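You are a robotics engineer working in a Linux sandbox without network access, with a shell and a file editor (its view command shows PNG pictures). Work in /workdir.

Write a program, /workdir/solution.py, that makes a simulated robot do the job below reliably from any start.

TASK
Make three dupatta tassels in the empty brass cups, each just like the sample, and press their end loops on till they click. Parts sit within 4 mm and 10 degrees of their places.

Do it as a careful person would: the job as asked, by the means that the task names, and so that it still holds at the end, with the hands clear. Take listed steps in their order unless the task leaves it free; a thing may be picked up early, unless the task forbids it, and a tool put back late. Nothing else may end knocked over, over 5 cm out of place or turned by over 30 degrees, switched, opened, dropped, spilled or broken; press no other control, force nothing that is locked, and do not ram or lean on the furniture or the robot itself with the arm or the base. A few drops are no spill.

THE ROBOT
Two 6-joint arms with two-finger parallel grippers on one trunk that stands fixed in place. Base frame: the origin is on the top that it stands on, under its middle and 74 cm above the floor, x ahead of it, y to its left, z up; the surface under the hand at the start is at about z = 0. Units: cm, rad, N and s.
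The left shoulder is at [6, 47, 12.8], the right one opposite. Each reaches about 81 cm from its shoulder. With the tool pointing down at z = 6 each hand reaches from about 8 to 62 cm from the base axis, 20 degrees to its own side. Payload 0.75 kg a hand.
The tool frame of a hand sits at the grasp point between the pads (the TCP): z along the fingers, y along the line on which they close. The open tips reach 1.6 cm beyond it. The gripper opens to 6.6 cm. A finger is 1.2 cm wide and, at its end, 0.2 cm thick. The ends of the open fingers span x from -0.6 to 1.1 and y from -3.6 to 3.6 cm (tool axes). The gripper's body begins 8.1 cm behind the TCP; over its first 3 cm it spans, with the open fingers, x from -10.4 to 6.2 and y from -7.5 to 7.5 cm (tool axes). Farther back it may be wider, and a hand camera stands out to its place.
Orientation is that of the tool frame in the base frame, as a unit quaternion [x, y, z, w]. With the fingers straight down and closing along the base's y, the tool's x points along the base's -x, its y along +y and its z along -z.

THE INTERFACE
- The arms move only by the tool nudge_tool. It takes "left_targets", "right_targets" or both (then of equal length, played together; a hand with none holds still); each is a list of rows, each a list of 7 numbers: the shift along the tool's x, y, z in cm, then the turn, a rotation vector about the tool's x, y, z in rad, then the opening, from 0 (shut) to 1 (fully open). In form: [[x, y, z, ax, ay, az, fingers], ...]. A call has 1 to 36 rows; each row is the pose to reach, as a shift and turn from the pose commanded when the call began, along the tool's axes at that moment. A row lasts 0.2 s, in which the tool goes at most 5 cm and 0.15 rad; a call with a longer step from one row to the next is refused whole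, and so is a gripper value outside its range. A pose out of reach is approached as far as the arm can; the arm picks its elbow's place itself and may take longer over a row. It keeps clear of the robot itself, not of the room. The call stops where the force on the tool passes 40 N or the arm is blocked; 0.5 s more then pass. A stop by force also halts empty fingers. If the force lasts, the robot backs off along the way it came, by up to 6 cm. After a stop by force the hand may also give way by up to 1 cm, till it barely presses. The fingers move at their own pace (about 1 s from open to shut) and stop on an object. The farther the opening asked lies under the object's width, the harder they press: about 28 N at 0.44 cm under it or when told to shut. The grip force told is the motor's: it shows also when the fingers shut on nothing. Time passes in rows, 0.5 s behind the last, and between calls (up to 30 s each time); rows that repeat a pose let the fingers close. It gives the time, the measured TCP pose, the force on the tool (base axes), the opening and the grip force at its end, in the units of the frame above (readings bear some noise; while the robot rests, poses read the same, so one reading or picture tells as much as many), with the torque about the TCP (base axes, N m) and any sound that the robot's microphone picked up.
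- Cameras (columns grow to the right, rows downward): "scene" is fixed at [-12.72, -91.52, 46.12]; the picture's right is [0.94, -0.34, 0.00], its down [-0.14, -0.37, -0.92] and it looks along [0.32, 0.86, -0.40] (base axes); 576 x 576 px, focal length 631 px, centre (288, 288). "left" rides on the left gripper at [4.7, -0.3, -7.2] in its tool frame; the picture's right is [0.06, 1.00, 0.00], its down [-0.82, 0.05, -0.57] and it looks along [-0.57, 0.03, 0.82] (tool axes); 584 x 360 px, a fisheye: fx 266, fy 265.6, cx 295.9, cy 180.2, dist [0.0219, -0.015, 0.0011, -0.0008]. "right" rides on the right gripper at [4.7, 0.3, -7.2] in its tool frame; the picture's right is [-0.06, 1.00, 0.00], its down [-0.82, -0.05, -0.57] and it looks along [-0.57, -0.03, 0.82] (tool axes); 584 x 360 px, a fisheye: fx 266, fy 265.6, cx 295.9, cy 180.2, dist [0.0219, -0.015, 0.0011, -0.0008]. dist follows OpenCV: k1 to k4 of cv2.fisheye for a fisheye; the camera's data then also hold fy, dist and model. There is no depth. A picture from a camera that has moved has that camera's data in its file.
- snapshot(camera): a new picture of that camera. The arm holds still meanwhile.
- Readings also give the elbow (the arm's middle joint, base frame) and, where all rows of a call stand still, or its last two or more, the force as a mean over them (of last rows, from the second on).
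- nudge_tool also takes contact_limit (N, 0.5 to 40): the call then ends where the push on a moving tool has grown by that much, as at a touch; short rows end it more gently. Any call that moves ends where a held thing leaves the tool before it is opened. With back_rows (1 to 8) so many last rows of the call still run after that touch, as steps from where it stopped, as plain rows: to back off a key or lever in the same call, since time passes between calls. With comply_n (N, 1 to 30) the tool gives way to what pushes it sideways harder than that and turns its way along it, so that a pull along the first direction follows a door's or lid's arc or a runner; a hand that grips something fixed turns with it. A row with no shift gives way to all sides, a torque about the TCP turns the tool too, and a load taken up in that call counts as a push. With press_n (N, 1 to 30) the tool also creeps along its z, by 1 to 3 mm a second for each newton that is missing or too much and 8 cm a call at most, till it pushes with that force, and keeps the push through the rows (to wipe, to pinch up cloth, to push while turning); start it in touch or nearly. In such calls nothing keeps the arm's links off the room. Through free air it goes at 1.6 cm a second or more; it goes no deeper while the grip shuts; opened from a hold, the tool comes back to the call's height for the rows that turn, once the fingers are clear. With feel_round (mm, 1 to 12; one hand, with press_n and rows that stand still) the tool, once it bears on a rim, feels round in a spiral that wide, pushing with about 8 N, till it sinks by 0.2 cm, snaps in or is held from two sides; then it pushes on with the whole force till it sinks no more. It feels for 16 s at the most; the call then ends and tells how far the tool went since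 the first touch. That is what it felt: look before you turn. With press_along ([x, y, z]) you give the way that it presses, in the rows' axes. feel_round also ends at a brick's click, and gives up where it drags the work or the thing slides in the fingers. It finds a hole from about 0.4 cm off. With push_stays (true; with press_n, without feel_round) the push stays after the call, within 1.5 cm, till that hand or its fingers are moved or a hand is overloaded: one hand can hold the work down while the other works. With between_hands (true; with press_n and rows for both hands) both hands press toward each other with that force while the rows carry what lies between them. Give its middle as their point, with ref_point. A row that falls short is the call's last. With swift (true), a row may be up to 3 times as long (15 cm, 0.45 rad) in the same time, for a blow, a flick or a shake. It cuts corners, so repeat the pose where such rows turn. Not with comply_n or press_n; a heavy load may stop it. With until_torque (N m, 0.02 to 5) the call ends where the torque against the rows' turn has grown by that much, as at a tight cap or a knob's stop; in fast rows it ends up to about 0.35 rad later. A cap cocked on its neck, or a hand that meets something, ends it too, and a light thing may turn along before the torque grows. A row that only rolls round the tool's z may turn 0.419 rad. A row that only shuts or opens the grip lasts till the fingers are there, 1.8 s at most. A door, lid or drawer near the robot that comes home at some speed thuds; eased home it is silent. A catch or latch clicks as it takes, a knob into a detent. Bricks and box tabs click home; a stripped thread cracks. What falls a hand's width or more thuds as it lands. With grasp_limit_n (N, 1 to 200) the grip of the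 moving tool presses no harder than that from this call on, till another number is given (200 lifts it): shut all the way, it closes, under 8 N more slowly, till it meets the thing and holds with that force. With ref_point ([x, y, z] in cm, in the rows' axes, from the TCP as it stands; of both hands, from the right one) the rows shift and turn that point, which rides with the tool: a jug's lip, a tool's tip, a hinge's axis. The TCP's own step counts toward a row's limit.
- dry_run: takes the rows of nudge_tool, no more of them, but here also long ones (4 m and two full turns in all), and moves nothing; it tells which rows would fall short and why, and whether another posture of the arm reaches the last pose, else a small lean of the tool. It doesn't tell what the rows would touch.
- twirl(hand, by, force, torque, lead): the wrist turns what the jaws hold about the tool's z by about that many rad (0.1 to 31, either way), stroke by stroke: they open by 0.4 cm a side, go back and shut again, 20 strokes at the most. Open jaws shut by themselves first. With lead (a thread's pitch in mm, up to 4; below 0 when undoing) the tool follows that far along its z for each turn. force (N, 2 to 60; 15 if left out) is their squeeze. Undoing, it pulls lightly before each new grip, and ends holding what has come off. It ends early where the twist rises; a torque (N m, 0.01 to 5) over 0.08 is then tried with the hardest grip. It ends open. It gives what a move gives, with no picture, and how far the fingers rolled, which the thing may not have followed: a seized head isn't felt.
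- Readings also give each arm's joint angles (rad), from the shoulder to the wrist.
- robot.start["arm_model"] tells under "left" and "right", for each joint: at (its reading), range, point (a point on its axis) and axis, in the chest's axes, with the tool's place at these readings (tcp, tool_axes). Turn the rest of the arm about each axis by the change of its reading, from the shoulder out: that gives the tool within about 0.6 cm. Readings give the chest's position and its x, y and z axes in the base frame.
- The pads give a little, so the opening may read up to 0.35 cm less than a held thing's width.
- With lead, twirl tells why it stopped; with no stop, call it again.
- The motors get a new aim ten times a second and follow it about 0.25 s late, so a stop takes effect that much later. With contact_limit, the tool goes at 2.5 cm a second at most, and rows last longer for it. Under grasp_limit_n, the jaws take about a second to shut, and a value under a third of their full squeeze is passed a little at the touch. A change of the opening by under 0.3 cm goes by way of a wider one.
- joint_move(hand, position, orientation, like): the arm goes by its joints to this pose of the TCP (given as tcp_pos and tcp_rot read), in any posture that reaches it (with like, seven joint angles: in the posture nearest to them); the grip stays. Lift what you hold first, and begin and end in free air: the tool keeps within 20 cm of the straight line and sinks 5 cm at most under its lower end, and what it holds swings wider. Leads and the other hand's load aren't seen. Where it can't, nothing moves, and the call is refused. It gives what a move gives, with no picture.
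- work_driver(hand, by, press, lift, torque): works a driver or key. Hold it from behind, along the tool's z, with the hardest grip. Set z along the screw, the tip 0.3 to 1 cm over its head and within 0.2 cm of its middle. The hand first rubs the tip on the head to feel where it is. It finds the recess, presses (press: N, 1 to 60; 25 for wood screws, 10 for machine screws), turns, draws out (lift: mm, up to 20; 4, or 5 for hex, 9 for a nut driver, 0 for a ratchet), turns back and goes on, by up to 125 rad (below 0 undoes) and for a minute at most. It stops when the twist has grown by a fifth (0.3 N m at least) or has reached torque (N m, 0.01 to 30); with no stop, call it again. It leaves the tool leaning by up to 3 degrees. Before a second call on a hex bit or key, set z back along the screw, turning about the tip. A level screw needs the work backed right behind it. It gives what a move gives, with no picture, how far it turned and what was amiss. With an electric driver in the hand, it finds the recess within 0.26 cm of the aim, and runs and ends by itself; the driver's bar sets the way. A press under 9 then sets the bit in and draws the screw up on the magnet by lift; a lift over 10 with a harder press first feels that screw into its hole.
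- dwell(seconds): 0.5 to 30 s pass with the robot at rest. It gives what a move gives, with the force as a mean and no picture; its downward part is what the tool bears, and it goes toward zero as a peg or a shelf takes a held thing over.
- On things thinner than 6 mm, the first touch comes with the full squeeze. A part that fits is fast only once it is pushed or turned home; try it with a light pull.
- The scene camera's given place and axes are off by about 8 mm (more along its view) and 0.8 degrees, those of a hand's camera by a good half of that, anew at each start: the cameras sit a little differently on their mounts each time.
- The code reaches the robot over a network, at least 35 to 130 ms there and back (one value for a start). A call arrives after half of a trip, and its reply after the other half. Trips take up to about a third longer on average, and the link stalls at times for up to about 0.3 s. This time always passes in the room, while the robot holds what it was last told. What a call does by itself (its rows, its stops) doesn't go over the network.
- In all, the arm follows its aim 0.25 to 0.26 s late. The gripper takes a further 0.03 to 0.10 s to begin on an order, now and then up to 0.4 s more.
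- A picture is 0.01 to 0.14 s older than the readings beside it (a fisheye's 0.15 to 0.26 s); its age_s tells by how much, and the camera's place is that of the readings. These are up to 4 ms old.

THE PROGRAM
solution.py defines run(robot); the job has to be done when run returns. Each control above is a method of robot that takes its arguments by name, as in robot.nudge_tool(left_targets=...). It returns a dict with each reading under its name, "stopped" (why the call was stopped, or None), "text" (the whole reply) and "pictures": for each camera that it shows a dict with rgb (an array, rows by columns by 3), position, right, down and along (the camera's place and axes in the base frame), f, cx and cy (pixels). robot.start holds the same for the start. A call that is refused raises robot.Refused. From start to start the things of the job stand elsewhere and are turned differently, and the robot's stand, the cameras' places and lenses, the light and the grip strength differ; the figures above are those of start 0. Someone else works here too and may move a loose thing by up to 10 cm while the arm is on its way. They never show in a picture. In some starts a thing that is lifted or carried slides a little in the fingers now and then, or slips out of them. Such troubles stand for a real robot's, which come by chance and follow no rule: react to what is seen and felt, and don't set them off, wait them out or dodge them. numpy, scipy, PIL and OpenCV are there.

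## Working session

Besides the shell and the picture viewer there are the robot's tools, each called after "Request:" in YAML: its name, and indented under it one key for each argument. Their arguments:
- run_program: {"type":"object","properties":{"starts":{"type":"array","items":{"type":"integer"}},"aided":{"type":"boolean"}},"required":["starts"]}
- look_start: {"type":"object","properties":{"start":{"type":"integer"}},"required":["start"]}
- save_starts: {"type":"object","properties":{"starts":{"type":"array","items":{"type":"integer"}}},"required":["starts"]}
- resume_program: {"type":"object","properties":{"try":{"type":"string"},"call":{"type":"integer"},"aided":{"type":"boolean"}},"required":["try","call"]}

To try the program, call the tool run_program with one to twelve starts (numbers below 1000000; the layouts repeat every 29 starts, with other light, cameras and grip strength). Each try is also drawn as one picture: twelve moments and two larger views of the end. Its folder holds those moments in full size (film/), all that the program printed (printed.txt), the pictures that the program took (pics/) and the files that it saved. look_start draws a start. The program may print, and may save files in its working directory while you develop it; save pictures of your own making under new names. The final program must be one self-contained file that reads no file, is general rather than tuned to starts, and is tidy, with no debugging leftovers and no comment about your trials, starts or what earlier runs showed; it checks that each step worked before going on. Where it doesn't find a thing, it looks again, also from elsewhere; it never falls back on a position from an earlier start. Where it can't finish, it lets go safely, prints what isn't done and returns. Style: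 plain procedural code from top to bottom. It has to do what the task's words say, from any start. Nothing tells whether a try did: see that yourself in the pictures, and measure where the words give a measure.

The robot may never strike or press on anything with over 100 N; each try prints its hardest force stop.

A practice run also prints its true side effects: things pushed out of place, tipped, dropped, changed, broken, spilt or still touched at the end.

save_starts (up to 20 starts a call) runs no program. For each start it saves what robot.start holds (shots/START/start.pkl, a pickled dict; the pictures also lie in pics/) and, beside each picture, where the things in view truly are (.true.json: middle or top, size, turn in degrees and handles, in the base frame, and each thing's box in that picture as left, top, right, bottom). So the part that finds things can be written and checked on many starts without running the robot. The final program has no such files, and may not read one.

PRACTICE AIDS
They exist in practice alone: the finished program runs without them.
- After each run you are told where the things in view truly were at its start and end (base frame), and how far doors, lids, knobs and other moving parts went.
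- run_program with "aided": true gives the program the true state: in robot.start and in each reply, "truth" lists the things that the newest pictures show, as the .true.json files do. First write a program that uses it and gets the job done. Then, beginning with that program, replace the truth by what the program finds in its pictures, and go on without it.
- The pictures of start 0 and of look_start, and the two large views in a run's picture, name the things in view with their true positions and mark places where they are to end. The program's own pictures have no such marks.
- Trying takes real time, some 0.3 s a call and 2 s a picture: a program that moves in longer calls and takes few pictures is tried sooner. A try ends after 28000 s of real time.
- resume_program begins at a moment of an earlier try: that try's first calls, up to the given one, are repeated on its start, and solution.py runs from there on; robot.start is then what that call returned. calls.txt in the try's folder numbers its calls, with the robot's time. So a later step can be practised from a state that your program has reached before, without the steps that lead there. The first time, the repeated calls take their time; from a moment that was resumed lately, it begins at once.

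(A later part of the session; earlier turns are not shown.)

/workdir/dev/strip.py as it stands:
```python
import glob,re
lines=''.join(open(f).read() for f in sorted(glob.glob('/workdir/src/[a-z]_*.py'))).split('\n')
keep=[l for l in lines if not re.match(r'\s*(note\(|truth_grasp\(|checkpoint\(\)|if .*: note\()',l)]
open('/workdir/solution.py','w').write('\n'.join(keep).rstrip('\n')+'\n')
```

```bash
cd /workdir && ls && cat build.sh && wc -l src/*.py && ls runs | tail -20
```

```text
build.sh
dev
pics
runs
shots
solution.py
src
start0
tmp
#!/bin/bash
# build.sh [dev main]: with a dev main the program logs; without it is the final file
cd /workdir
if [ -z "$1" ]; then python3 dev/strip.py; else cat src/[a-y]_*.py dev/wrap.py $1 > solution.py; fi
python3 -c "import ast;ast.parse(open('solution.py').read())" && wc -l solution.py
   176 src/a_head.py
   253 src/b_arm.py
   497 src/c_vision.py
   236 src/d_map.py
   210 src/e_plan.py
    72 src/f_survey.py
   362 src/g_hands.py
   159 src/h_job.py
   266 src/i_mend.py
    73 src/j_work.py
    15 src/z_run.py
  2319 total
024_start204
024_start205
024_start206
024_start207
024_start208
024_start209
024_start210
024_start211
025_start210
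025_start212
025_start213
025_start214
025_start215
025_start216
025_start217
025_start218
025_start219
025_start220
025_start221
025_start239
```

```bash
cd /workdir && cat src/a_head.py src/g_hands.py
```

```text
"""Make three tassels like the sample: tassel, bell cap, large bead, pearl bead, end loop.

The hand cameras first survey the table. The same pictures calibrate both arms, so that all later
poses are true ones and not merely what the motors read. Every part is then picked, carried and
set on under the eye of the cameras. Lengths are in cm, angles in rad.
"""
import cv2
import numpy as np
from scipy import ndimage, sparse
from scipy.optimize import linear_sum_assignment
from scipy.sparse.linalg import splu
from scipy.spatial.transform import Rotation

HANDS = ("left", "right")
INWARD = {"left": -1, "right": 1}
JOINTS = [0, 1, 3, 4, 5, 6]
UP = np.array([0.0, 0.0, 1.0])
FULL_OPENING, FINGER_PLAY = 6.6, 0.65
TRAY_FLOOR, TRAY_RIM = 0.4, 1.15
TABLE = np.array([[-8, -60], [66, 56]])
CELLS = 4
BLOCK_TOP, CUP_FLOOR, CUP_RIM, CUP_SPACING = 1.6, 1.8, 4.0, 7.0
RACK_FLOOR, RACK_SPACING = 0.8, 5.8
PIN_TIP = 12.9
LAYERS = ("tassel", "cap", "bead", "pearl", "loop")
SEAT = {"tassel": CUP_FLOOR, "cap": 8.4, "bead": 10.0, "pearl": 12.3, "loop": 14.05}
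TALL = {"tassel": PIN_TIP, "cap": 1.6, "bead": 2.3, "spare": 2.3, "pearl": 1.6, "loop": 2.6, "cup": 2.2}

# Where a part is held and where the fingertips end, both above its foot, and its width there.
HOLD = {"tassel": (5.9, 4.9, 1.95), "cap": (0.4, 0.13, 2.5), "bead": (1.15, 0.3, 2.6), "pearl": (0.8, 0.2, 1.9),
        "loop": (0.65, 0.18, 1.25)}

# Spread of an arm's errors: base shift and lean, joint zeros, shift and turn of the hand.
ERROR_SPREAD = np.r_[0.8, 0.3, 0.3, np.radians([0.3, 0.3, 1.0, 0.5, 0.5, 2.7, 2.2, 2.7]),
                     0.1, 0.1, 0.1, np.radians([0.35, 0.35, 0.35])]
JOINT_NOISE = np.array([0.7, 0.7, 0.7, 1.0, 1.0, 1.2]) * 1e-3
STIFFNESS = np.array([43, 265, 227, 10, 37, 10]) * 100.0

# A joint trails its aim by its sag and its friction. Both grow with the lever of the weight that it
# carries, which is shared out among elbow, wrist and tool.
CARRIED = np.array([[0, 0, 0], [0.3, 0.35, 0.35], [0, 0.35, 0.35], [0, 0, 0.35], [0, 0, 0.35], [0, 0, 0]])
SAG = np.array([0, 0.58, 0.29, 1.2, 0.65, 0]) * 1e-3
STICK = np.array([2.3, 8, 3, 2, 3.5, 2.5]) * 1e-3
DRAG = np.array([0, 0.28, 0.19, 0, 0, 0]) * 1e-3

# Outline of a fingertip in the tool frame; y counts outward from the finger's pad.
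FINGERTIP = np.array([[1.244, 1.107, -0.4], [0.924, 0.007, 1.61], [-0.103, -0.007, 1.56], [-1.007, 0.246, -0.9]])

# Balls (x, y, z, radius) that cover a finger, and the rest of the hand with its cameras.
FINGER_BALLS = np.array([[0.6, 0.0, 1.35, 0.3], [0.1, 0.0, 1.3, 0.3], [0.3, 0.15, 0.5, 0.7], [0.2, 0.5, -0.7, 1.1],
                         [0.1, 1.1, -2.4, 1.5], [0.1, 2.0, -5.2, 2.1]])
HAND_BALLS = np.array([[0, y, -9.0, 2.2] for y in (-5, -2.5, 0, 2.5, 5)]
                      + [[4.7, 0, -7.4, 1.5], [-8.2, 0, -10.8, 2.7], [-4.5, 0, -11.8, 2.4]]
                      + [[0, 0, z, 3.5] for z in (-13, -17, -20)])
FOREARM_RADIUS = 3.2

# Upright cylinders (x, y, radius, top): the robot's trunk and bases; the sample with its stand and card.
TRUNK = [[0, 0, 5.8, 12], [-3, 0, 4.5, 60], [6, 47, 12.3, 8.8], [6, -47, 12.3, 8.8]]
SAMPLE = [[0.5, 0, 2.0, 17], [0, 0, 4.3, 1.7], [3.8, -2.8, 1.8, 23], [3.8, 0, 1.8, 23], [3.8, 2.8, 1.8, 23]]

# Poses about an arm's base: azimuth, radius, height, swivel, tilt.
HOME = (15, 26, 28, 0, 0)
LOOKOUTS = {
    "right": [(12, 21, 24, 0, -30), (-8, 23, 25, 0, -20), (5, 36, 27, 0, -10), (30, 46, 27, 0, 0), (35, 34, 27, 0, -10),
              (45, 21, 24, 0, -28), (88, 22, 25, 0, -25), (70, 38, 27, 0, -10), (58, 46, 27, 0, 0),
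              (60, 50, 26, -35, 25), (50, 44, 22, 35, 25), (45, 30, 18, -35, 20), (45, 30, 18, 35, 20)],
    "left": [HOME, (30, 40, 28, 0, -10), (25, 23, 28, 0, -20), (55, 22, 28, 0, -28), (88, 22, 28, 0, -25),
             (70, 36, 28, 0, -10), (55, 45, 28, 0, 0), (65, 52, 26, -35, 25), (62, 52, 26, 35, 25),
             (62, 54, 22, 0, 25)],
}

# How far the fingers lean from straight down, away from the arm's base, and how far the hand turns from pointing so.
TILTS, BEST_TILT = np.radians([2, 10, 18, 26, 34, 42]), 0.3
TABLE_TILTS = np.r_[TILTS, np.radians([-12, -24])]
STEEP_TILTS = np.radians([-40, -28, -15, 0, 15, 30, 43, 54])
SWIVELS = np.radians([0, 15, -15, 30, -30, 45, -45, 60, -60, 75, -75, 90, -90, 110, -110])


def ball(radius, height):
    """Profile of a bead with flat ends, as (radius, height) pairs."""
    angle = np.linspace(-1, 1, 13) * np.arcsin(height / 2 / radius)
    return np.c_[radius * np.cos(angle), height / 2 + radius * np.sin(angle)]


# Profiles of the things, all of which are round about an upright axis.
SHAPE = {
    "bead": ball(1.315, 2.3),
    "spare": ball(1.315, 2.3),
    "pearl": ball(0.96, 1.6),
    "cap": np.array([[1.31, 0], [1.28, 0.3], [1.19, 0.6], [1.05, 0.9], [0.85, 1.2], [0.69, 1.42], [0.52, 1.6]]),
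    "loop": np.array([[0.62, 0], [0.62, 1.0], [0.42, 1.3]]),
    "cup": np.array([[1.72, 0], [1.72, 2.2]]),
    "tassel": np.array([[1.25, 0], [1.26, 2.0], [1.16, 3.5], [1.0, 5.9], [0.9, 6.25], [0.62, 6.5]]),
}

# Heights at which the true outline is not that of the profile: the loop's ring, the tassel's neck.
UNSEEN = {"loop": (1.0, 99), "tassel": (4.0, 5.7)}
RING_HEIGHT, RING_RADIUS = 1.85, 0.6

# Weights on red, green and blue, each relative to the table's, that make a thing stand out.
GOLD = (0.0, 1.0, -1.0)
TINT = {"bead": (-1.0, 1.0, 0.0), "cap": GOLD, "loop": GOLD, "spare": GOLD, "tassel": (1.0, -1.0, 0.0)}

# Besides upright, the leans in degrees at which a part can come to rest. Beads rest any way round.
RESTS = {"tassel": (94,), "cap": (126, 180), "loop": (90, 104)}

# The least turn of a part in the fingers that the camera shows for certain, and the most that the hand makes up for.
SURE_TURN = {"tassel": 0.035, "cap": 0.22, "bead": 0.1, "pearl": 0.14, "loop": 0.3}
MOST_TURN = 0.45

# With the elbow straighter than this the arm strays from its path, unless the elbow moves slowly.
STRETCHED = 0.65

# How long to go on: the setbacks with one kind of part, and the steps in all.
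MOST_SETBACKS, MOST_STEPS = 8, 100

ARM = {}
VIEWS = []
MARKS = []
STACKS = []
SHUNNED = []
WORLD = {}


class Trouble(Exception):
    """A step did not work."""


# ---------------------------------------------------------------- geometry

def unit(v):
    return v / np.linalg.norm(v, axis=-1, keepdims=True)


def length(v):
    return np.linalg.norm(v, axis=-1)


def turn(vector):
    return cv2.Rodrigues(np.asarray(vector, float))[0]


def turn_of(matrix):
    return Rotation.from_matrix(matrix).as_rotvec()


def swing(a, b, most=np.pi):
    """The least turn that brings one direction onto another, or as near as `most` allows."""
    normal = np.cross(a, b) + [1e-9, 0, 0]
    return turn(unit(normal) * min(np.arctan2(length(normal), a @ b), most))


def directions(middle, spread, step):
    """Directions all over a cone, about `step` apart."""
    drop = np.arange(0, 1 - np.cos(spread) + 1e-9, step ** 2 / 2 / np.pi)
    radius, angle = np.sqrt(drop * (2 - drop)), 2.39996 * np.arange(len(drop))
    return np.c_[radius * np.cos(angle), radius * np.sin(angle), 1 - drop] @ swing(UP, middle).T


def axes_of(*columns):
    return Rotation.from_matrix(np.array(columns, float).T).as_matrix()


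def wrap(angle):
    return (angle + np.pi) % (2 * np.pi) - np.pi


def level(heading):
    return np.array([np.cos(heading), np.sin(heading), 0.0])


def attitude(heading, tilt):
    """Tool axes with the fingers leaning from straight down toward the heading."""
    return turn(UP * heading) @ turn([0, np.pi - tilt, 0])


# ---------------------------------------------------------------- handling

def sight_of(view, mark):
    """Sight of a part near its mark, or None."""
    kind = mark["kind"]
    sight = fit_outline(view, kind, foot_of(mark), mark["axis"], reach=14, hidden=2.2 if kind == "tassel" else -1)
    note("   sight", kind, sight and (round(sight["match"], 2), round(sight["shown"], 2), round(size_error(view, sight, mark["floor"]), 3), sight["tints"]))
    plain = sight and sight["match"] > 0.53 and sight["shown"] > 0.35 * (kind == "pearl") and true_colour(sight)
    return sight if plain and abs(size_error(view, sight, mark["floor"])) < 0.08 else None


def true_colour(sight):
    red, blue, _ = sight["tints"]
    gold = blue < -0.15 and red < 0.45
    return {"tassel": red > 0.4, "bead": red < -0.3, "pearl": blue > -0.08 and abs(red) < 0.25}.get(sight["kind"], gold)


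def locate(view, mark, within=np.inf):
    """Find a part near its mark and move the mark there. Gives the sight, or None."""
    sight = sight_of(view, mark)
    foot = sight and ground_at(view, sight, mark["floor"])
    if not sight or length((foot - mark["foot"])[:2]) > within:
        return None
    note("  located", foot - mark["foot"], truth_miss(mark["kind"], foot))
    mark["foot"] = foot
    return sight


def inspect(hand, mark):
    """Make sure that a part still is at its mark."""
    view = snap(hand)
    sight = locate(view, mark)
    if not sight:
        mark["there"], WORLD["lost at"] = False, mark["foot"]
        raise Trouble(f"a {mark['kind']} is not where it was")
    return view, sight


def load_foot(hand):
    return tool_point(hand, ARM[hand]["load"]["foot"])


def check_load(hand, view):
    """Measure how the load sits in the fingers now. Gives the angle by which it has surely turned."""
    load, (eye, mount) = ARM[hand]["load"], ARM[hand]["mount"]
    kind, lift = load["kind"], middle_of(load["kind"])
    if ARM[hand]["width"] < 0.5:
        raise Trouble(f"the {kind} has slipped out of the fingers")
    sight = fit_pose(view, kind, view["tcp"] + view["tool"] @ load["foot"], view["tool"] @ load["axis"])
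    if not sight or sight["match"] < 0.45:
        note("LOAD NOT SEEN", sight and sight["match"], truth_load(hand))
        return 0.0
    ray, axis = mount @ unit(sight["middle"]), mount @ sight["axis"]
    turned = length(axis - load["axis"])
    sure = turned > SURE_TURN[kind]
    if sure:
        load["foot"], load["axis"] = load["foot"] + HOLD[kind][0] * (load["axis"] - axis), axis
    middle = load["foot"] + lift * load["axis"]
    new = eye + ray * length(middle - eye)
    leeway = 1.0 if sure or kind == "tassel" else 1.5 * max(length(new - middle) - 0.06, 0)
    new += ray * np.clip(length(sight["middle"]) * load["scale"] - length(middle - eye), -leeway, leeway)
    load["foot"] = new - lift * load["axis"]
    note("  load", new - middle, "turned", round(np.degrees(turned)), "match", round(sight["match"], 2), "width", ARM[hand]["width"], truth_load(hand))
    if turned > max(SURE_TURN[kind], 0.1): note("TURNED", kind, round(np.degrees(turned)), truth_load(hand))
    return turned if sure else 0.0


def approach(hand, mark, load, heading):
    """Bring the open hand to where its camera shows a part from near by."""
    axes = attitude(heading, load["tilt"])
    ARM[hand]["grip"] = opening(mark["kind"]) / FULL_OPENING
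    travel(hand, *stand_off(foot_of(mark) - axes @ load["foot"], axes))
    view, sight = inspect(hand, mark)
    if mark["kind"] == "loop" and "ring" not in mark:
        mark["ring"] = find_ring(view, sight)[0]


def close_in(hand, mark, load, heading):
    """Lower the open fingers round a part till it sits between them as `load` tells. Gives the last view and sight."""
    kind, axes = mark["kind"], attitude(heading, load["tilt"])
    approach(hand, mark, load, heading)
    slide(hand, foot_of(mark) - axes @ load["foot"] + min(TALL[kind], 2.3) * UP, axes, pace=2.0)
    view, sight = inspect(hand, mark)
    if kind == "loop" and mark["axis"][2] == 1:
        planned, mark["ring"] = mark["ring"], find_ring(view, sight)[0]
        note("  ring", np.degrees([planned, mark["ring"]]), truth_near(kind, mark["foot"]))
        if abs(np.sin(mark["ring"] - planned)) > 0.3:
            raise Trouble("a loop's ring stands otherwise than it seemed")
    slide(hand, foot_of(mark) - axes @ load["foot"] + 0.5 * UP, axes, settle=1)
    sink(hand, load["foot"], foot_of(mark), axes, within=0.1)
    centre(hand, load["foot"], foot_of(mark), axes, within=0.15)
    miss = tool_point(hand, load["foot"]) - foot_of(mark)
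    if length(miss[:2]) > 0.45 or miss[2] > (0.28 if kind == "cap" else 0.6):
        mark["missed"] = True
        raise Trouble(f"the fingers do not get down round the {kind}")
    return view, sight


def pick(hand, mark, load, heading):
    """Take a part so that it sits in the fingers as `load` tells, and lift it."""
    arm, kind = ARM[hand], mark["kind"]
    view, sight = close_in(hand, mark, load, heading)
    load["scale"], view = np.exp(size_error(view, sight, mark["floor"])), snap(hand)
    sight = locate(view, mark, within=0.18)
    if sight:
        load["scale"] = np.exp(size_error(view, sight, mark["floor"]))
    grip(hand, 0)
    position, axes = pose(hand)
    note("  gripped", arm["width"], "off", axes.T @ (foot_of(mark) - position) - load["foot"], "moved", position - view["tcp"])
    if abs(arm["width"] - HOLD[kind][2]) > 0.4:
        grip(hand, opening(kind))
        mark["missed"] = True
        raise Trouble(f"the fingers did not close on the {kind}")
    load["foot"], load["axis"] = view["tool"].T @ (foot_of(mark) - view["tcp"]), axes.T @ mark["axis"]
    load["foot"][1] = -HOLD[kind][0] * load["axis"][1]
    load["ring"] = mark.get("ring", 0) - heading
    arm["load"], mark["there"], WORLD["taken"] = load, False, mark
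    truth_grasp(hand)
    retreat(hand, position + 3.5 * UP, axes, pace=1.5)
    check_load(hand, snap(hand))


def heading_for(hand, foot, rise, heading):
    """The heading to set the load on with: the planned one, unless the load has turned too far for that."""
    load, things = ARM[hand]["load"], nearby(foot)
    turned = length(load["axis"] - held(load["kind"], load["tilt"])["axis"])
    if turned < 0.1:
        return heading
    options = filter(None, (stance(hand, load, foot, rise, things, heading + swivel) for swivel in SWIVELS[:9]))
    _, room, best = max(options, key=lambda option: option[0] - 0.5 * abs(option[2] - heading), default=(-9, -9, 0))
    note("  refit", round(room, 1), np.degrees(best - heading))
    if room < -0.3 or turned > MOST_TURN:
        raise Trouble(f"the {load['kind']} has turned too far in the fingers")
    return best


def carry(hand, foot, rise, heading):
    """Carry the load till it hangs upright above a place. Gives its heading and a picture from there."""
    for _ in range(3):
        heading = heading_for(hand, foot, rise, heading)
        travel(hand, *carrying(ARM[hand]["load"], foot + rise * UP, heading))
        view = snap(hand)
        if check_load(hand, view) < 0.1:
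            break
    return heading, view


def release(hand):
    """Open the fingers and draw back."""
    arm = ARM[hand]
    grip(hand, opening(arm["load"]["kind"]))
    WORLD["lost at"], arm["load"] = load_foot(hand), None
    retreat(hand, *stand_off(*pose(hand)), pace=2.0)


def bring(hand, foot, heading, pace=1.2):
    """Move the upright load in a straight line till its foot is at a place."""
    slide(hand, *carrying(ARM[hand]["load"], foot, heading), pace=pace)


def lower(hand, foot, heading, step=0.3, within=0.08):
    """Lower the upright load to a place by feel. Gives False if something holds it up."""
    load = ARM[hand]["load"]
    return sink(hand, load["foot"], foot, carrying(load, foot, heading)[1], step, within)


def hover(hand, foot, heading):
    """Bring the load from above to exactly a place."""
    load = ARM[hand]["load"]
    bring(hand, foot + 0.7 * UP, heading)
    lower(hand, foot, heading, within=0.15)
    centre(hand, load["foot"], foot, carrying(load, foot, heading)[1])
    note("  hover", load_foot(hand) - foot, truth_load(hand))


def ease_in(hand, foot, heading):
    """Lower the load into a hollow. Where it catches on the edge, try a little to each side."""
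    shifts = [0 * UP] + [0.2 * level(heading + k * np.pi / 2) for k in (2, 0, 1, 3)]
    return any(lower(hand, foot + shift, heading) for shift in shifts)


def put_down(hand, foot, heading):
    """Stand the load on the table. Gives its new mark."""
    kind = ARM[hand]["load"]["kind"]
    heading, _ = carry(hand, foot, 3.5, heading)
    bring(hand, foot + 0.6 * UP, heading)
    lower(hand, foot, heading)
    release(hand)
    mark = new_mark(kind, foot, foot[2])
    inspect(hand, mark)
    return mark


def nudges(heading):
    """Changes of aim for one attempt after another. A camera judges least well along its view."""
    return [a * level(heading) + b * level(heading + np.pi / 2)
            for a, b in ((0, 0), (0, 0), (-0.2, 0), (0.2, 0), (-0.4, 0), (0.4, 0), (0, 0.2), (0, -0.2))]


def seat_tassel(hand, stack, heading):
    """Stand the held tassel in a cup."""
    foot, rim = stack["cup"]["foot"], (CUP_RIM - CUP_FLOOR) * UP
    for nudge in nudges(heading)[:6]:
        heading, view = carry(hand, foot, rise_over("tassel"), heading)
        sight = fit_rim(view, foot)
        note("  rim", sight and (ground_at(view, sight, CUP_FLOOR) - foot, sight["match"]))
        aim = (ground_at(view, sight, CUP_FLOOR) if sight else foot) + nudge
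        hover(hand, aim + rim + 0.3 * UP, heading)
        if ease_in(hand, aim + rim - 0.8 * UP, heading):
            bring(hand, aim + 0.5 * UP, heading, pace=0.6)
            if not lower(hand, aim, heading) and load_foot(hand)[2] > CUP_FLOOR + 0.4:
                lower(hand, aim, heading)
            note("  seated", load_foot(hand) - aim, truth_load(hand))
            if load_foot(hand)[2] < CUP_FLOOR + 0.9:
                break
        note("  MISSED", load_foot(hand) - aim, truth_load(hand))
        bring(hand, foot + rise_over("tassel") * UP, heading)
    else:
        raise Trouble("the tassel does not go into its cup")
    release(hand)
    mark = new_mark("tassel", foot, CUP_FLOOR)
    inspect(hand, mark)
    stack["parts"].append(mark)


def place_on_pin(view, mark, rise=0.0):
    """Where a part on a pin is, which may have swayed, if it stands so far above its mark; or None."""
    for shift in [0 * UP] + [0.6 * level(k * np.pi / 3) for k in range(6)]:
        moved = {**mark, "foot": mark["foot"] + shift + rise * UP, "floor": mark["floor"] + rise}
        if locate(view, moved):
            return moved["foot"]
    return None


def sits_on_pin(view, mark, within):
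    """Whether a part shows on a pin, that near to its mark."""
    place = place_on_pin(view, mark)
    note("  sits", place if place is None else place - mark["foot"])
    return place is not None and length(place - mark["foot"]) < within


def bare_tip(view, stack, bare_from):
    """Where the tip of a stack's pin shows, or None."""
    upright = stack["cup"]["foot"] + PIN_TIP * UP
    tip = find_tip(view, upright, bare_from)
    return tip if tip is not None and length(tip - upright) < 0.9 else None


def sight_pin(view, stack):
    """Where a stack's tip is, by the median of cup, tip and its top large part; and that part's mark, if it shows."""
    cup, part = stack["cup"]["foot"], stack["parts"][:3][-1]
    tip, place = bare_tip(view, stack, SEAT[LAYERS[len(stack["parts"])]]), place_on_pin(view, part)
    note("  tip", tip if tip is None else tip - cup, "guess", place if place is None else place - cup, 1.0, truth_tip(stack, cup if tip is None else tip))
    if tip is None:
        WORLD["doubted"] = stack
        raise Trouble("the pin of a tassel is not to be seen")
    if place is None:
        return np.r_[(tip + cup)[:2] / 2, tip[2]], None
    return np.r_[np.median([cup, tip, place], 0)[:2], tip[2]], {**part, "foot": place}


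def pushed_aside(view, part):
    """Whether the pin has given way since a part on it was sighted."""
    place = place_on_pin(view, part)
    share = (part["floor"] + 1.2 * middle_of(part["kind"]) - CUP_FLOOR) / PIN_TIP
    note("  pin moved", place if place is None else (place - part["foot"]) / share)
    return place is None or length(place - part["foot"]) > 0.6 * share


def came_along(view, part, rise):
    """Whether a part on the pin has risen by about that much: then, taken for halfway up, it seems farther off."""
    place = place_on_pin(view, part, rise / 2)
    return place is not None and (place - part["foot"])[:2] @ (part["foot"] - view["eye"])[:2] > 0


def press(hand, foot, heading):
    """Push the held loop home, harder and harder, till it clicks or slips off. Gives True at the click."""
    arm = ARM[hand]
    goal = solve(hand, *carrying(arm["load"], foot, heading), arm["q"])
    if goal is None:
        raise Trouble(f"the {hand} hand cannot reach far enough to press")
    _, _, axes, points = chain(hand, goal)
    torque = np.cross(axes, foot - points) @ -UP
    way = np.where(abs(torque) > 1, np.sign(torque), arm["way"])
    for force in (0, 3, 6, 9, 12, 15):
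        send(hand, [goal + lag(hand, goal, way) + force * torque / STIFFNESS] * 2)
        miss = load_foot(hand) - foot
        note("  press", force, miss, arm["width"], arm["heard"], truth_load(hand))
        if "snap" in arm["heard"] or length(miss[:2]) > 0.45 or miss[2] < -0.45:
            break
    send(hand, [arm["q"] + lag(hand, goal, 0 * way)] * 2)
    arm["wander"] = np.zeros(6)
    return "snap" in arm["heard"]


def enter(hand, tip, part, heading):
    """Lower the load over the tip of the pin. Gives True if it has gone on."""
    arm = ARM[hand]
    arm["heard"], loop = "", arm["load"]["kind"] == "loop"
    hover(hand, tip + 0.45 * UP, heading)
    lower(hand, tip - (0.45 if loop else 1.0) * UP, heading, step=0.25, within=0.15)
    if loop and "snap" in arm["heard"]:
        return True
    view, load = snap(hand), dict(arm["load"])
    note("  entered", load_foot(hand) - tip, truth_load(hand))
    deep = load_foot(hand)[2] < tip[2] - (0.27 if loop else 0.55)
    straight = deep and check_load(hand, view) < 0.28
    arm["load"] = load
    return straight and not (part and pushed_aside(view, part))


def bring_home(hand, seat, tip, heading):
    """Bring the load down the pin to its seat. Gives False if it jams on the way, or if a loop doesn't click."""
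    if ARM[hand]["load"]["kind"] == "loop":
        return "snap" in ARM[hand]["heard"] or press(hand, np.r_[tip[:2], seat[2]], heading)
    bring(hand, seat + 0.5 * UP, heading, pace=0.8)
    lower(hand, seat + 0.05 * UP, heading, within=0.15)
    note("  seated", load_foot(hand) - seat, truth_load(hand))
    return load_foot(hand)[2] < seat[2] + 0.9


def draw_off(hand, tip, part):
    """Lift the load off the pin. If the tassel comes along, the pin is in its hole: put both back and give False."""
    position, axes = pose(hand)
    rise = np.clip(tip[2] - load_foot(hand)[2], 0.9, 1.3)
    slide(hand, position + rise * UP, axes, pace=0.5)
    if part and came_along(snap(hand), part, rise):
        note("CAME ALONG", truth_load(hand))
        slide(hand, position, axes, pace=0.5)
        return False
    retreat(hand, pose(hand)[0] + (tip[2] + 2.3 - load_foot(hand)[2]) * UP, axes)
    return True


def thread(hand, stack, heading):
    """Set the held part on a tassel's pin.

    A bead gets fewer attempts, since it may have turned in the fingers so far that its hole is out of sight."""
    arm = ARM[hand]
    kind = arm["load"]["kind"]
    seat = seat_of(stack, kind)
    for nudge in nudges(heading)[:4 if kind in ("bead", "pearl") else None]:
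        heading, view = carry(hand, seat + level(heading), rise_over(kind), heading)
        tip, part = sight_pin(view, stack)
        if enter(hand, tip + nudge, part, heading) and bring_home(hand, seat, tip + nudge, heading):
            break
        note("MISSED", kind, load_foot(hand) - tip, truth_load(hand))
        if not draw_off(hand, tip, part):
            bring_home(hand, seat, seat, heading)
            break
        check_load(hand, snap(hand))
    else:
        raise Trouble(f"the {kind} does not go onto the pin")
    release(hand)
    mark = new_mark(kind, seat, seat[2])
    if kind == "loop": note("  ring", np.degrees(WORLD["row"]), truth_near(kind, seat))
    if not ("snap" in arm["heard"] if kind == "loop" else sits_on_pin(snap(hand), mark, 0.9)):
        mark["there"], WORLD["doubted"] = False, stack
        raise Trouble(f"the {kind} does not sit on its pin")
    stack["parts"].append(mark)
```

```bash
cd /workdir && cat src/h_job.py src/i_mend.py
```

```text
# ---------------------------------------------------------------- the job

def loose(kind):
    placed = [id(part) for stack in STACKS for part in stack["parts"]]
    return [mark for mark in MARKS if mark["kind"] == kind and mark["there"] and id(mark) not in placed]


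def seat_of(stack, kind):
    return np.r_[stack["cup"]["foot"][:2], SEAT[kind]]


def at_home(hand):
    return length(pose(hand)[0] - post(hand, *HOME)[0]) < 3


def use(hand):
    """Send the other hand out of the way."""
    if hand is None:
        raise Trouble("neither hand can get at the part")
    other = HANDS[hand == "left"]
    if not at_home(other):
        travel(other, *post(other, *HOME))


def free_spots(extra):
    """Open places on the table between the arms, the roomiest first."""
    spots = np.mgrid[12:50:3, -36:37:3, :1].reshape(3, -1).T + [0, 0, 0.0]
    things = np.vstack([obstacles(), *extra])
    low, high = gaps_to(things, spots + 0.5 * UP), gaps_to(things, spots + 9 * UP)
    merit = np.minimum(low, 5) + 0.5 * np.minimum(high, 12) - 0.12 * length(spots - [24, 0, 0])
    return [spots[k] for k in np.argsort(-merit) if low[k] > 3 and not floor_at(spots[k])][:25]


def takes_of(mark, extra=()):
    """The stances to take a part in. A loop is taken across its ring only where there is no room otherwise."""
    takes = best_stances(mark["kind"], mark["foot"], 3.5, extra, mark.get("ring"))
    if "ring" in mark and roomiest(takes) < 0:
        return max(takes, best_stances("loop", mark["foot"], 3.5, extra), key=roomiest)
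    return takes


def gives_of(stack, kind):
    return best_stances(kind, seat_of(stack, kind), rise_over(kind), line=WORLD["row"] if kind == "loop" else None)


def study_ring(mark):
    """Look at a loop from near by, to learn how its ring stands."""
    takes = takes_of(mark)
    _, _, hand, tilt = best_way(takes, takes)
    use(hand)
    approach(hand, mark, held("loop", tilt), takes[hand, tilt][2])


def cornered(mark, takes):
    """Whether a part is a cap that the tray's rim keeps the fingers from getting down round."""
    on_tray = mark["kind"] == "cap" and mark["floor"] > TRAY_FLOOR / 2 and floor_at(mark["foot"]) == TRAY_FLOOR
    if not on_tray or mark.get("raked"):
        return False
    row, column = cell_of(mark["foot"])[::-1]
    return WORLD["clutter"][TRAY_RIM][row, column] < 3 and (roomiest(takes) < 0.25 or mark.get("missed", False))


def rake(mark):
    """Push a cap toward the middle of the tray with one finger, whose tip passes over the rim."""
    inward = unit(cell_place(WORLD["tray"].mean(0)[::-1], mark["foot"][2]) - mark["foot"])
    lift = (TRAY_RIM - TRAY_FLOOR) * UP
    takes = best_stances("cap", mark["foot"] + lift, 3.5, line=np.arctan2(inward[0], -inward[1]))
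    _, _, hand, tilt = best_way(takes, takes)
    use(hand)
    load, heading, mark["raked"] = held("cap", tilt), takes[hand, tilt][2], True
    note("RAKE", mark["foot"], hand, round(np.degrees(tilt)), np.degrees(heading), takes[hand, tilt][1])
    load["foot"] = load["foot"] - load["axis"] * lift[2]
    close_in(hand, mark, load, heading)
    position, axes = pose(hand)
    push = axes[:, 1] * np.sign(axes[:, 1] @ inward)
    slide(hand, position + 3.2 * push, axes, pace=0.4)
    note("  raked", tool_point(hand, load["foot"]) - mark["foot"], push)
    mark["foot"] = mark["foot"] + (3.2 - FINGER_PLAY) * push
    slide(hand, *stand_off(position + (3.2 - FINGER_PLAY) * push, axes), pace=2.0)
    inspect(hand, mark)


def relay(mark, gives, extra=()):
    """Move a part to an open place from which it can be set on."""
    kind, options = mark["kind"], []
    if kind == "loop" and "ring" not in mark:
        study_ring(mark)
    if cornered(mark, takes_of(mark)):
        rake(mark)
    takes = takes_of(mark)
    for spot in free_spots(extra):
        there = best_stances(kind, spot, 3.5, extra)
        first, second = best_way(takes, there), best_way(there, gives)
        options.append((first[0] + second[0], first, spot, there))
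        if first[1] > min(0.8, roomiest(takes) - 0.2) and second[1] > 0.8:
            break
    _, (_, _, hand, tilt), spot, there = max(options, key=lambda option: option[0])
    use(hand)
    note("RELAY", kind, mark["foot"], "to", spot, hand, round(np.degrees(tilt)))
    pick(hand, mark, held(kind, tilt), takes[hand, tilt][2])
    put_down(hand, spot, there[hand, tilt][2])["relayed"] = True


def clear_the_cups():
    """Move away the parts that the standing tassels would hem in."""
    tassels = [cylinders("tassel", stack["cup"]["foot"]) for stack in STACKS]
    for kind in LAYERS[1:]:
        for mark in loose(kind):
            if min(length(mark["foot"] - stack["cup"]["foot"]) for stack in STACKS) < 13:
                later, now = (roomiest(takes_of(mark, extra)) for extra in (tassels, ()))
                if later < min(0.6, now - 0.3):
                    relay(mark, gives_of(STACKS[1], kind), tassels)


def roomiest(stances):
    return max((room for _, room, _ in stances.values()), default=-9)


def add_part(kind):
    """Bring one more part of a kind onto a stack that lacks it, or at least nearer to that."""
    stacks = [stack for stack in STACKS if len(stack["parts"]) == LAYERS.index(kind)]
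    parts = loose(kind)
    if not parts:
        raise Trouble(f"no {kind} is to be seen")
    takes, gives = [takes_of(part) for part in parts], [gives_of(stack, kind) for stack in stacks]
    merits = np.array([[best_way(take, give)[0] for give in gives] for take in takes])
    pairs = list(zip(*linear_sum_assignment(-np.maximum(merits, -1))))
    if kind == "tassel":
        far = np.argmax([bearing("left", stack["cup"]["foot"])[1] for stack in stacks])
        pairs = [(part, far) for part in range(len(parts))]
    i, j = max(pairs, key=lambda pair: merits[pair])
    part, stack, take, give = parts[i], stacks[j], takes[i], gives[j]
    least = min(0.4, roomiest(take) - 0.3, roomiest(give) - 0.3)
    _, room, hand, tilt = best_way(take, give)
    if cornered(part, take):
        return rake(part)
    if room < least:
        return relay(part, give)
    if kind == "loop":
        if "ring" not in part:
            use(hand)
            approach(hand, part, held(kind, tilt), take[hand, tilt][2])
        turning = turning_stances(part, seat_of(stack, kind), give.keys())
        if best_way(*turning)[1] >= least:
            take, give = turning
        elif not part.get("relayed"):
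            return relay(part, give)
        else:
            take = takes_of(part)
        _, _, hand, tilt = best_way(take, give)
    use(hand)
    note("MOVE", kind, part["foot"], "to", stack["cup"]["foot"], hand, round(np.degrees(tilt)), "rooms", round(take[hand, tilt][1], 1), round(give[hand, tilt][1], 1), "headings", np.degrees([take[hand, tilt][2], give[hand, tilt][2]]), WORLD["time"])
    pick(hand, part, held(kind, tilt), take[hand, tilt][2])
    heading = give[hand, tilt][2]
    if kind == "loop":
        heading += np.clip(wrap(2 * (WORLD["row"] - ARM[hand]["load"]["ring"] - heading)) / 2, -0.12, 0.12)
    (seat_tassel if kind == "tassel" else thread)(hand, stack, heading)


# ---------------------------------------------------------------- putting things right

def lacking(kind):
    """How many parts of a kind are neither on the stacks nor known to lie about."""
    return sum(len(stack["parts"]) <= LAYERS.index(kind) for stack in STACKS) - len(loose(kind))


def viewpoints(mark):
    """Hands and their poses that show a part from near by, each from another side."""
    things = obstacles()
    for hand in sorted(HANDS, key=lambda hand: abs(bearing(hand, mark["foot"])[1] - 38)):
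        for swivel in (0, 1.0, -1.0, 1.9, -1.9):
            for tilt in (0.4, 0.15, 0.65):
                heading = bearing(hand, mark["foot"])[0] + swivel
                spot = stand_off(*carrying(held(mark["kind"], tilt), mark["foot"], heading))
                q = solve(hand, *spot)
                if q is None or q[2] < 0.55:
                    continue
                if min(clearance([spot], FULL_OPENING, things)[0], forearm_clearance(hand, [q], things)[0]) > 1.2:
                    yield hand, spot
                    break


def near_views(mark, most):
    """Pictures of a part from one side after another."""
    for _, (hand, spot) in zip(range(most), viewpoints(mark)):
        use(hand)
        travel(hand, *spot)
        yield snap(hand)


def lie_of_bead(mark):
    """The middle and axis of a bead, or None. If its hole never shows, it is where it would show least."""
    kind, lines, sights = mark["kind"], [], []
    for view in near_views(mark, 7):
        sight = sight_of(view, mark)
        if not sight and not sights and lines:
            break
        lines.append(unit(mark["foot"] - view["eye"]))
        if sight:
            axis, score = find_hole(view, sight, directions(-unit(sight["middle"]), 1.3, 0.03))
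            note("  hole", round(score, 2), view["axes"] @ axis)
            sights.append((score if sight["match"] > 0.7 else 0, view["axes"] @ axis, view, sight))
            if sights[-1][0] > 0.3:
                break
    if not sights:
        return None
    score, axis, view, sight = max(sights, key=lambda item: max(item[0], 0.3) + 0.01 * item[3]["match"])
    if score <= 0.3:
        axes = directions(UP, 1.6, 0.1)
        axis = axes[abs(axes @ np.transpose(lines)).max(1).argmin()]
    axis = UP if abs(axis[2]) > 0.95 else axis
    height = mark["floor"] + resting(kind, axis)
    return on_plane(view, project(view["lens"], sight["middle"]), height), axis


def lie_of_other(mark, floor):
    """The middle and axis of a tassel or a brass part, or None."""
    kind, views = mark["kind"], list(near_views(mark, 3))
    if not views:
        return None
    middle = fit_rest(views, kind, mark["foot"], floor, 1.5)[1]
    score, middle, axis = fit_rest(views, kind, middle, floor, 0.5)
    note("  rest", round(score, 2), len(views))
    return (middle, axis) if score > {"tassel": 0.33, "cap": 0.65, "loop": 0.65}[kind] else None


def examine(kind, middle, axis, floor):
    """Look closely at what may be a part, and put it on the map if it is one."""
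    mark = new_mark(kind, middle - middle_of(kind) * UP, floor)
    mark["axis"] = axis
    try:
        lie = lie_of_other(mark, floor) if kind in RESTS else lie_of_bead(mark)
    finally:
        mark["there"] = False
    note("EXAMINED", kind, middle, lie, truth_near(kind, middle))
    if lie and all(length((other["foot"] - lie[0])[:2]) > 1 for other in MARKS if other["there"]):
        mark["foot"], mark["axis"] = lie[0] - middle_of(kind) * UP, lie[1]
        mark["floor"], mark["there"] = mark["foot"][2], True


def accounted_for(view, place):
    """Whether what the camera sees toward a place is something on the map."""
    things = obstacles()[len(WORLD["block"]):]
    cell = np.clip(cell_of(place)[::-1], 0, (TABLE[1] - TABLE[0]) * CELLS - 1)
    ray = place + np.arange(0, 24, 0.4)[:, None] * unit(view["eye"] - place)
    inside = (length(ray[:, None, :2] - things[:, :2]) < things[:, 2]) & (ray[:, 2:] < things[:, 3])
    off_table = (place[:2] < TABLE[0]).any() or (place[:2] > TABLE[1]).any()
    return inside.any() or off_table or min(WORLD["clutter"][top][cell[0], cell[1]] for top in (2.8, 8.8)) == 0


def candidates(view, kind):
    """What in a picture may be a stray part of a kind, the likeliest first, as (middle, axis, floor)."""
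    found = []
    if kind in RESTS:
        for place, width in blobs(view, likeness(view)[kind == "tassel"] > 0.5, 1.0):
            size = width / (3.6 if kind == "tassel" else 2 * SHAPE[kind][0, 0])
            if 0.3 < size < 1.8 and not accounted_for(view, place):
                floor = floor_at(place)
                found.append((*fit_rest([view], kind, place, floor, 3 if kind == "tassel" else 1), floor))
    else:
        for sight in spot_parts(view):
            place = ground_at(view, sight, sight["floor"]) + sight["lift"] * UP
            if sight["kind"] == kind and not accounted_for(view, place):
                found.append((sight["match"], place, UP, floor_at(place)))
    note("  candidates", kind, [(round(float(item[0]), 2), item[1]) for item in found])
    return [item[1:] for item in sorted(found, key=lambda item: -item[0]) if item[0] > 0.33]


def shows_silk(view, foot):
    """Whether there is red where a tassel would stand in a cup."""
    return np.median(sample(likeness(view)[1], pixels_of(view, foot + np.linspace(2.8, 4, 5)[:, None] * UP))) > 0.3


def review(stack):
    """Look whether a stack still stands, and whether its next part has come down on it.

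    A loop that has come down still has to be pressed on."""
    kind = LAYERS[len(stack["parts"])]
    seat, WORLD["doubted"] = seat_of(stack, kind) + 0.3 * UP * (kind == "loop"), None
    for _ in range(3):
        gives = gives_of(stack, kind)
        _, _, hand, tilt = best_way(gives, gives)
        use(hand)
        ARM[hand]["grip"] = 1.0
        travel(hand, *stand_off(*carrying(held(kind, tilt), seat, gives[hand, tilt][2])), cylinders(kind, seat))
        view, mark = snap(hand), new_mark(kind, seat, seat[2])
        mark["there"] = sits_on_pin(view, mark, 0.6)
        if kind == "loop" and mark["there"]:
            return
        stands = bare_tip(view, stack, SEAT[LAYERS[min(len(stack["parts"]) + 1, 4)]]) is not None
        note("REVIEWED", kind, mark["there"], stands)
        mark["there"] &= stands
        if mark["there"]:
            stack["parts"].append(mark)
        if stands or (kind == "tassel" and not shows_silk(view, seat)):
            return
        shun(hand)
    while stack["parts"]:
        stack["parts"].pop()["there"], WORLD["lost at"] = False, seat


def overlook(place):
    """The hand and the lookout that show a place well."""
    hand = min(HANDS, key=lambda hand: abs(bearing(hand, place)[1] - 35))
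    direction, distance = bearing(hand, place)
    radius = np.clip(distance - 8, 21, 46)
    tilt = np.degrees(np.arctan2(distance - radius + 4.7, 33)) - 22
    return hand, (INWARD[hand] * np.degrees(direction), radius, 27, 0, np.clip(tilt, -28, 15))


def comb(kind, lookouts, tried):
    """Go from lookout to lookout and examine what may be a missing part, unless its place has been tried."""
    for hand, spot in lookouts:
        if lacking(kind) > 0 and solve(hand, *post(hand, *spot)) is not None:
            use(hand)
            travel(hand, *post(hand, *spot))
            for middle, axis, floor in candidates(snap(hand), kind):
                if lacking(kind) > 0 and all(length((middle - place)[:2]) > 1.5 for place in tried):
                    tried.append(middle)
                    examine(kind, middle, axis, floor)


def search(kind):
    """Look for missing parts: at the spot where one was lost, round there, on the stacks, then everywhere."""
    lost, taken, tried = WORLD["lost at"], WORLD.get("taken"), []
    stacks = [stack for stack in STACKS if len(stack["parts"]) == LAYERS.index(kind) and taken]
    close = [length((stack["cup"]["foot"] - lost)[:2]) < 4 for stack in stacks]
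    if any(close):
        review(stacks.pop(close.index(True)))
    if lacking(kind) > 0 and taken and taken["kind"] == kind == "tassel" and length((taken["foot"] - lost)[:2]) < 4:
        examine(kind, taken["foot"] + middle_of(kind) * UP, UP, taken["floor"])
    comb(kind, [overlook(lost + shift) for shift in [0 * UP] + [10 * level(k * np.pi / 2) for k in range(4)]], tried)
    for stack in stacks:
        if lacking(kind) > 0:
            review(stack)
    comb(kind, [(hand, spot) for hand in HANDS for spot in LOOKOUTS[hand]], tried)


def lean_left(load, tilt):
    """How far a load still leans when the hand has that tilt. A bead may stand on either end."""
    upward = (attitude(0, tilt) @ load["axis"])[2]
    return np.arccos(np.clip(upward if load["kind"] in RESTS else abs(upward), -1, 1))


def set_aside(hand):
    """Set the load down at an open place, as nearly upright as the hand can hold it, and see how it stays."""
    load, options = ARM[hand]["load"], []
    kind, lift = load["kind"], middle_of(load["kind"])
    for spot in sorted(free_spots(()), key=lambda spot: abs(bearing(hand, spot)[1] - 40)):
        things = nearby(spot)
        for tilt in sorted(STEEP_TILTS, key=lambda tilt: lean_left(load, tilt))[:3]:
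            for swivel in np.arange(-5, 7) * np.pi / 6:
                axes = attitude(bearing(hand, spot)[0] + swivel, tilt)
                top = load["axis"] * (1 if kind in RESTS else np.sign(axes[2] @ load["axis"]))
                axes = swing(axes @ top, UP, 0.1) @ axes
                middle = spot + resting(kind, axes @ top) * UP
                rating = rate_pose(hand, kind, middle - axes @ (load["foot"] + lift * load["axis"]), axes, 3.5, things)
                if rating and rating[1] > 0.3:
                    lean = np.arccos(min((axes @ top)[2], 1))
                    options.append((rating[0] - 4 * lean - 0.2 * abs(swivel), middle, axes))
        if len(options) > 25:
            break
    if not options:
        raise Trouble(f"there is no open place for the {kind}")
    _, middle, axes = max(options, key=lambda option: option[0])
    note("ASIDE", kind, middle, hand, "up", axes @ load["axis"], "fingers", axes[:, 2])
    travel(hand, middle + 3.5 * UP - axes @ (load["foot"] + lift * load["axis"]), axes)
    check_load(hand, snap(hand))
    point = load["foot"] + lift * load["axis"]
    slide(hand, middle + 0.7 * UP - axes @ point, axes)
    sink(hand, point, middle, axes)
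    note("  down", tool_point(hand, point) - middle, truth_load(hand))
    release(hand)
    examine(kind, np.r_[middle[:2], lift], UP, 0.0)


def stand_up(mark):
    """Take a part that has fallen over with the hand leaning so that it can turn the part upright."""
    kind, things, options = mark["kind"], nearby(mark["foot"]), []
    for heading in np.arctan2(mark["axis"][1], mark["axis"][0]) + np.arange(24) * np.pi / 12:
        for tilt in STEEP_TILTS:
            load, axes = held_lying(mark, heading, tilt), attitude(heading, tilt)
            lean = min(lean_left(load, end) for end in np.linspace(-0.6, 0.86, 16))
            for hand in HANDS if abs(load["axis"][1]) < 0.3 or kind not in RESTS else ():
                rating = rate_pose(hand, kind, foot_of(mark) - axes @ load["foot"], axes, 3.5, things)
                if rating and rating[1] > -0.2:
                    swivel = abs(wrap(heading - bearing(hand, mark["foot"])[0]))
                    merit = min(3 * rating[1], rating[0]) - 3.5 * max(lean, 0.15) - 2 * abs(load["axis"][1])
                    options.append((merit - 0.15 * swivel - 0.3 * abs(tilt), hand, load, heading))
    if not options:
        raise Trouble(f"a {kind} lies where no hand can get at it")
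    _, hand, load, heading = max(options, key=lambda option: option[0])
    note("STAND UP", kind, mark["foot"], mark["axis"], hand, "tilt", round(np.degrees(load["tilt"])), "heading", round(np.degrees(heading)))
    use(hand)
    pick(hand, mark, load, heading)
    if kind == "tassel":
        position, axes = pose(hand)
        retreat(hand, np.r_[position[:2], max(position[2], 9)], axes)
    set_aside(hand)


def back_off(hand):
    """Draw a hand up and out of whatever it is in."""
    arm = ARM[hand]
    if arm["load"] and arm["width"] < 0.5:
        arm["load"], WORLD["lost at"] = None, pose(hand)[0]
    if not arm["load"]:
        grip(hand, max(arm["width"], 3.2))
    position, axes = pose(hand)
    retreat(hand, position + np.clip(24 - position[2], 0, 8 if arm["load"] else 5) * UP, axes)
    renew_order(hand)


def free_hands():
    """After a step that failed: draw the hands back and set down what they hold."""
    for hand in HANDS:
        if ARM[hand]["load"] or not at_home(hand):
            shun(hand)
            back_off(hand)
        if ARM[hand]["load"]:
            set_aside(hand)
        ARM[hand]["grip"] = 1.0
    WORLD["shaken"] = False
```

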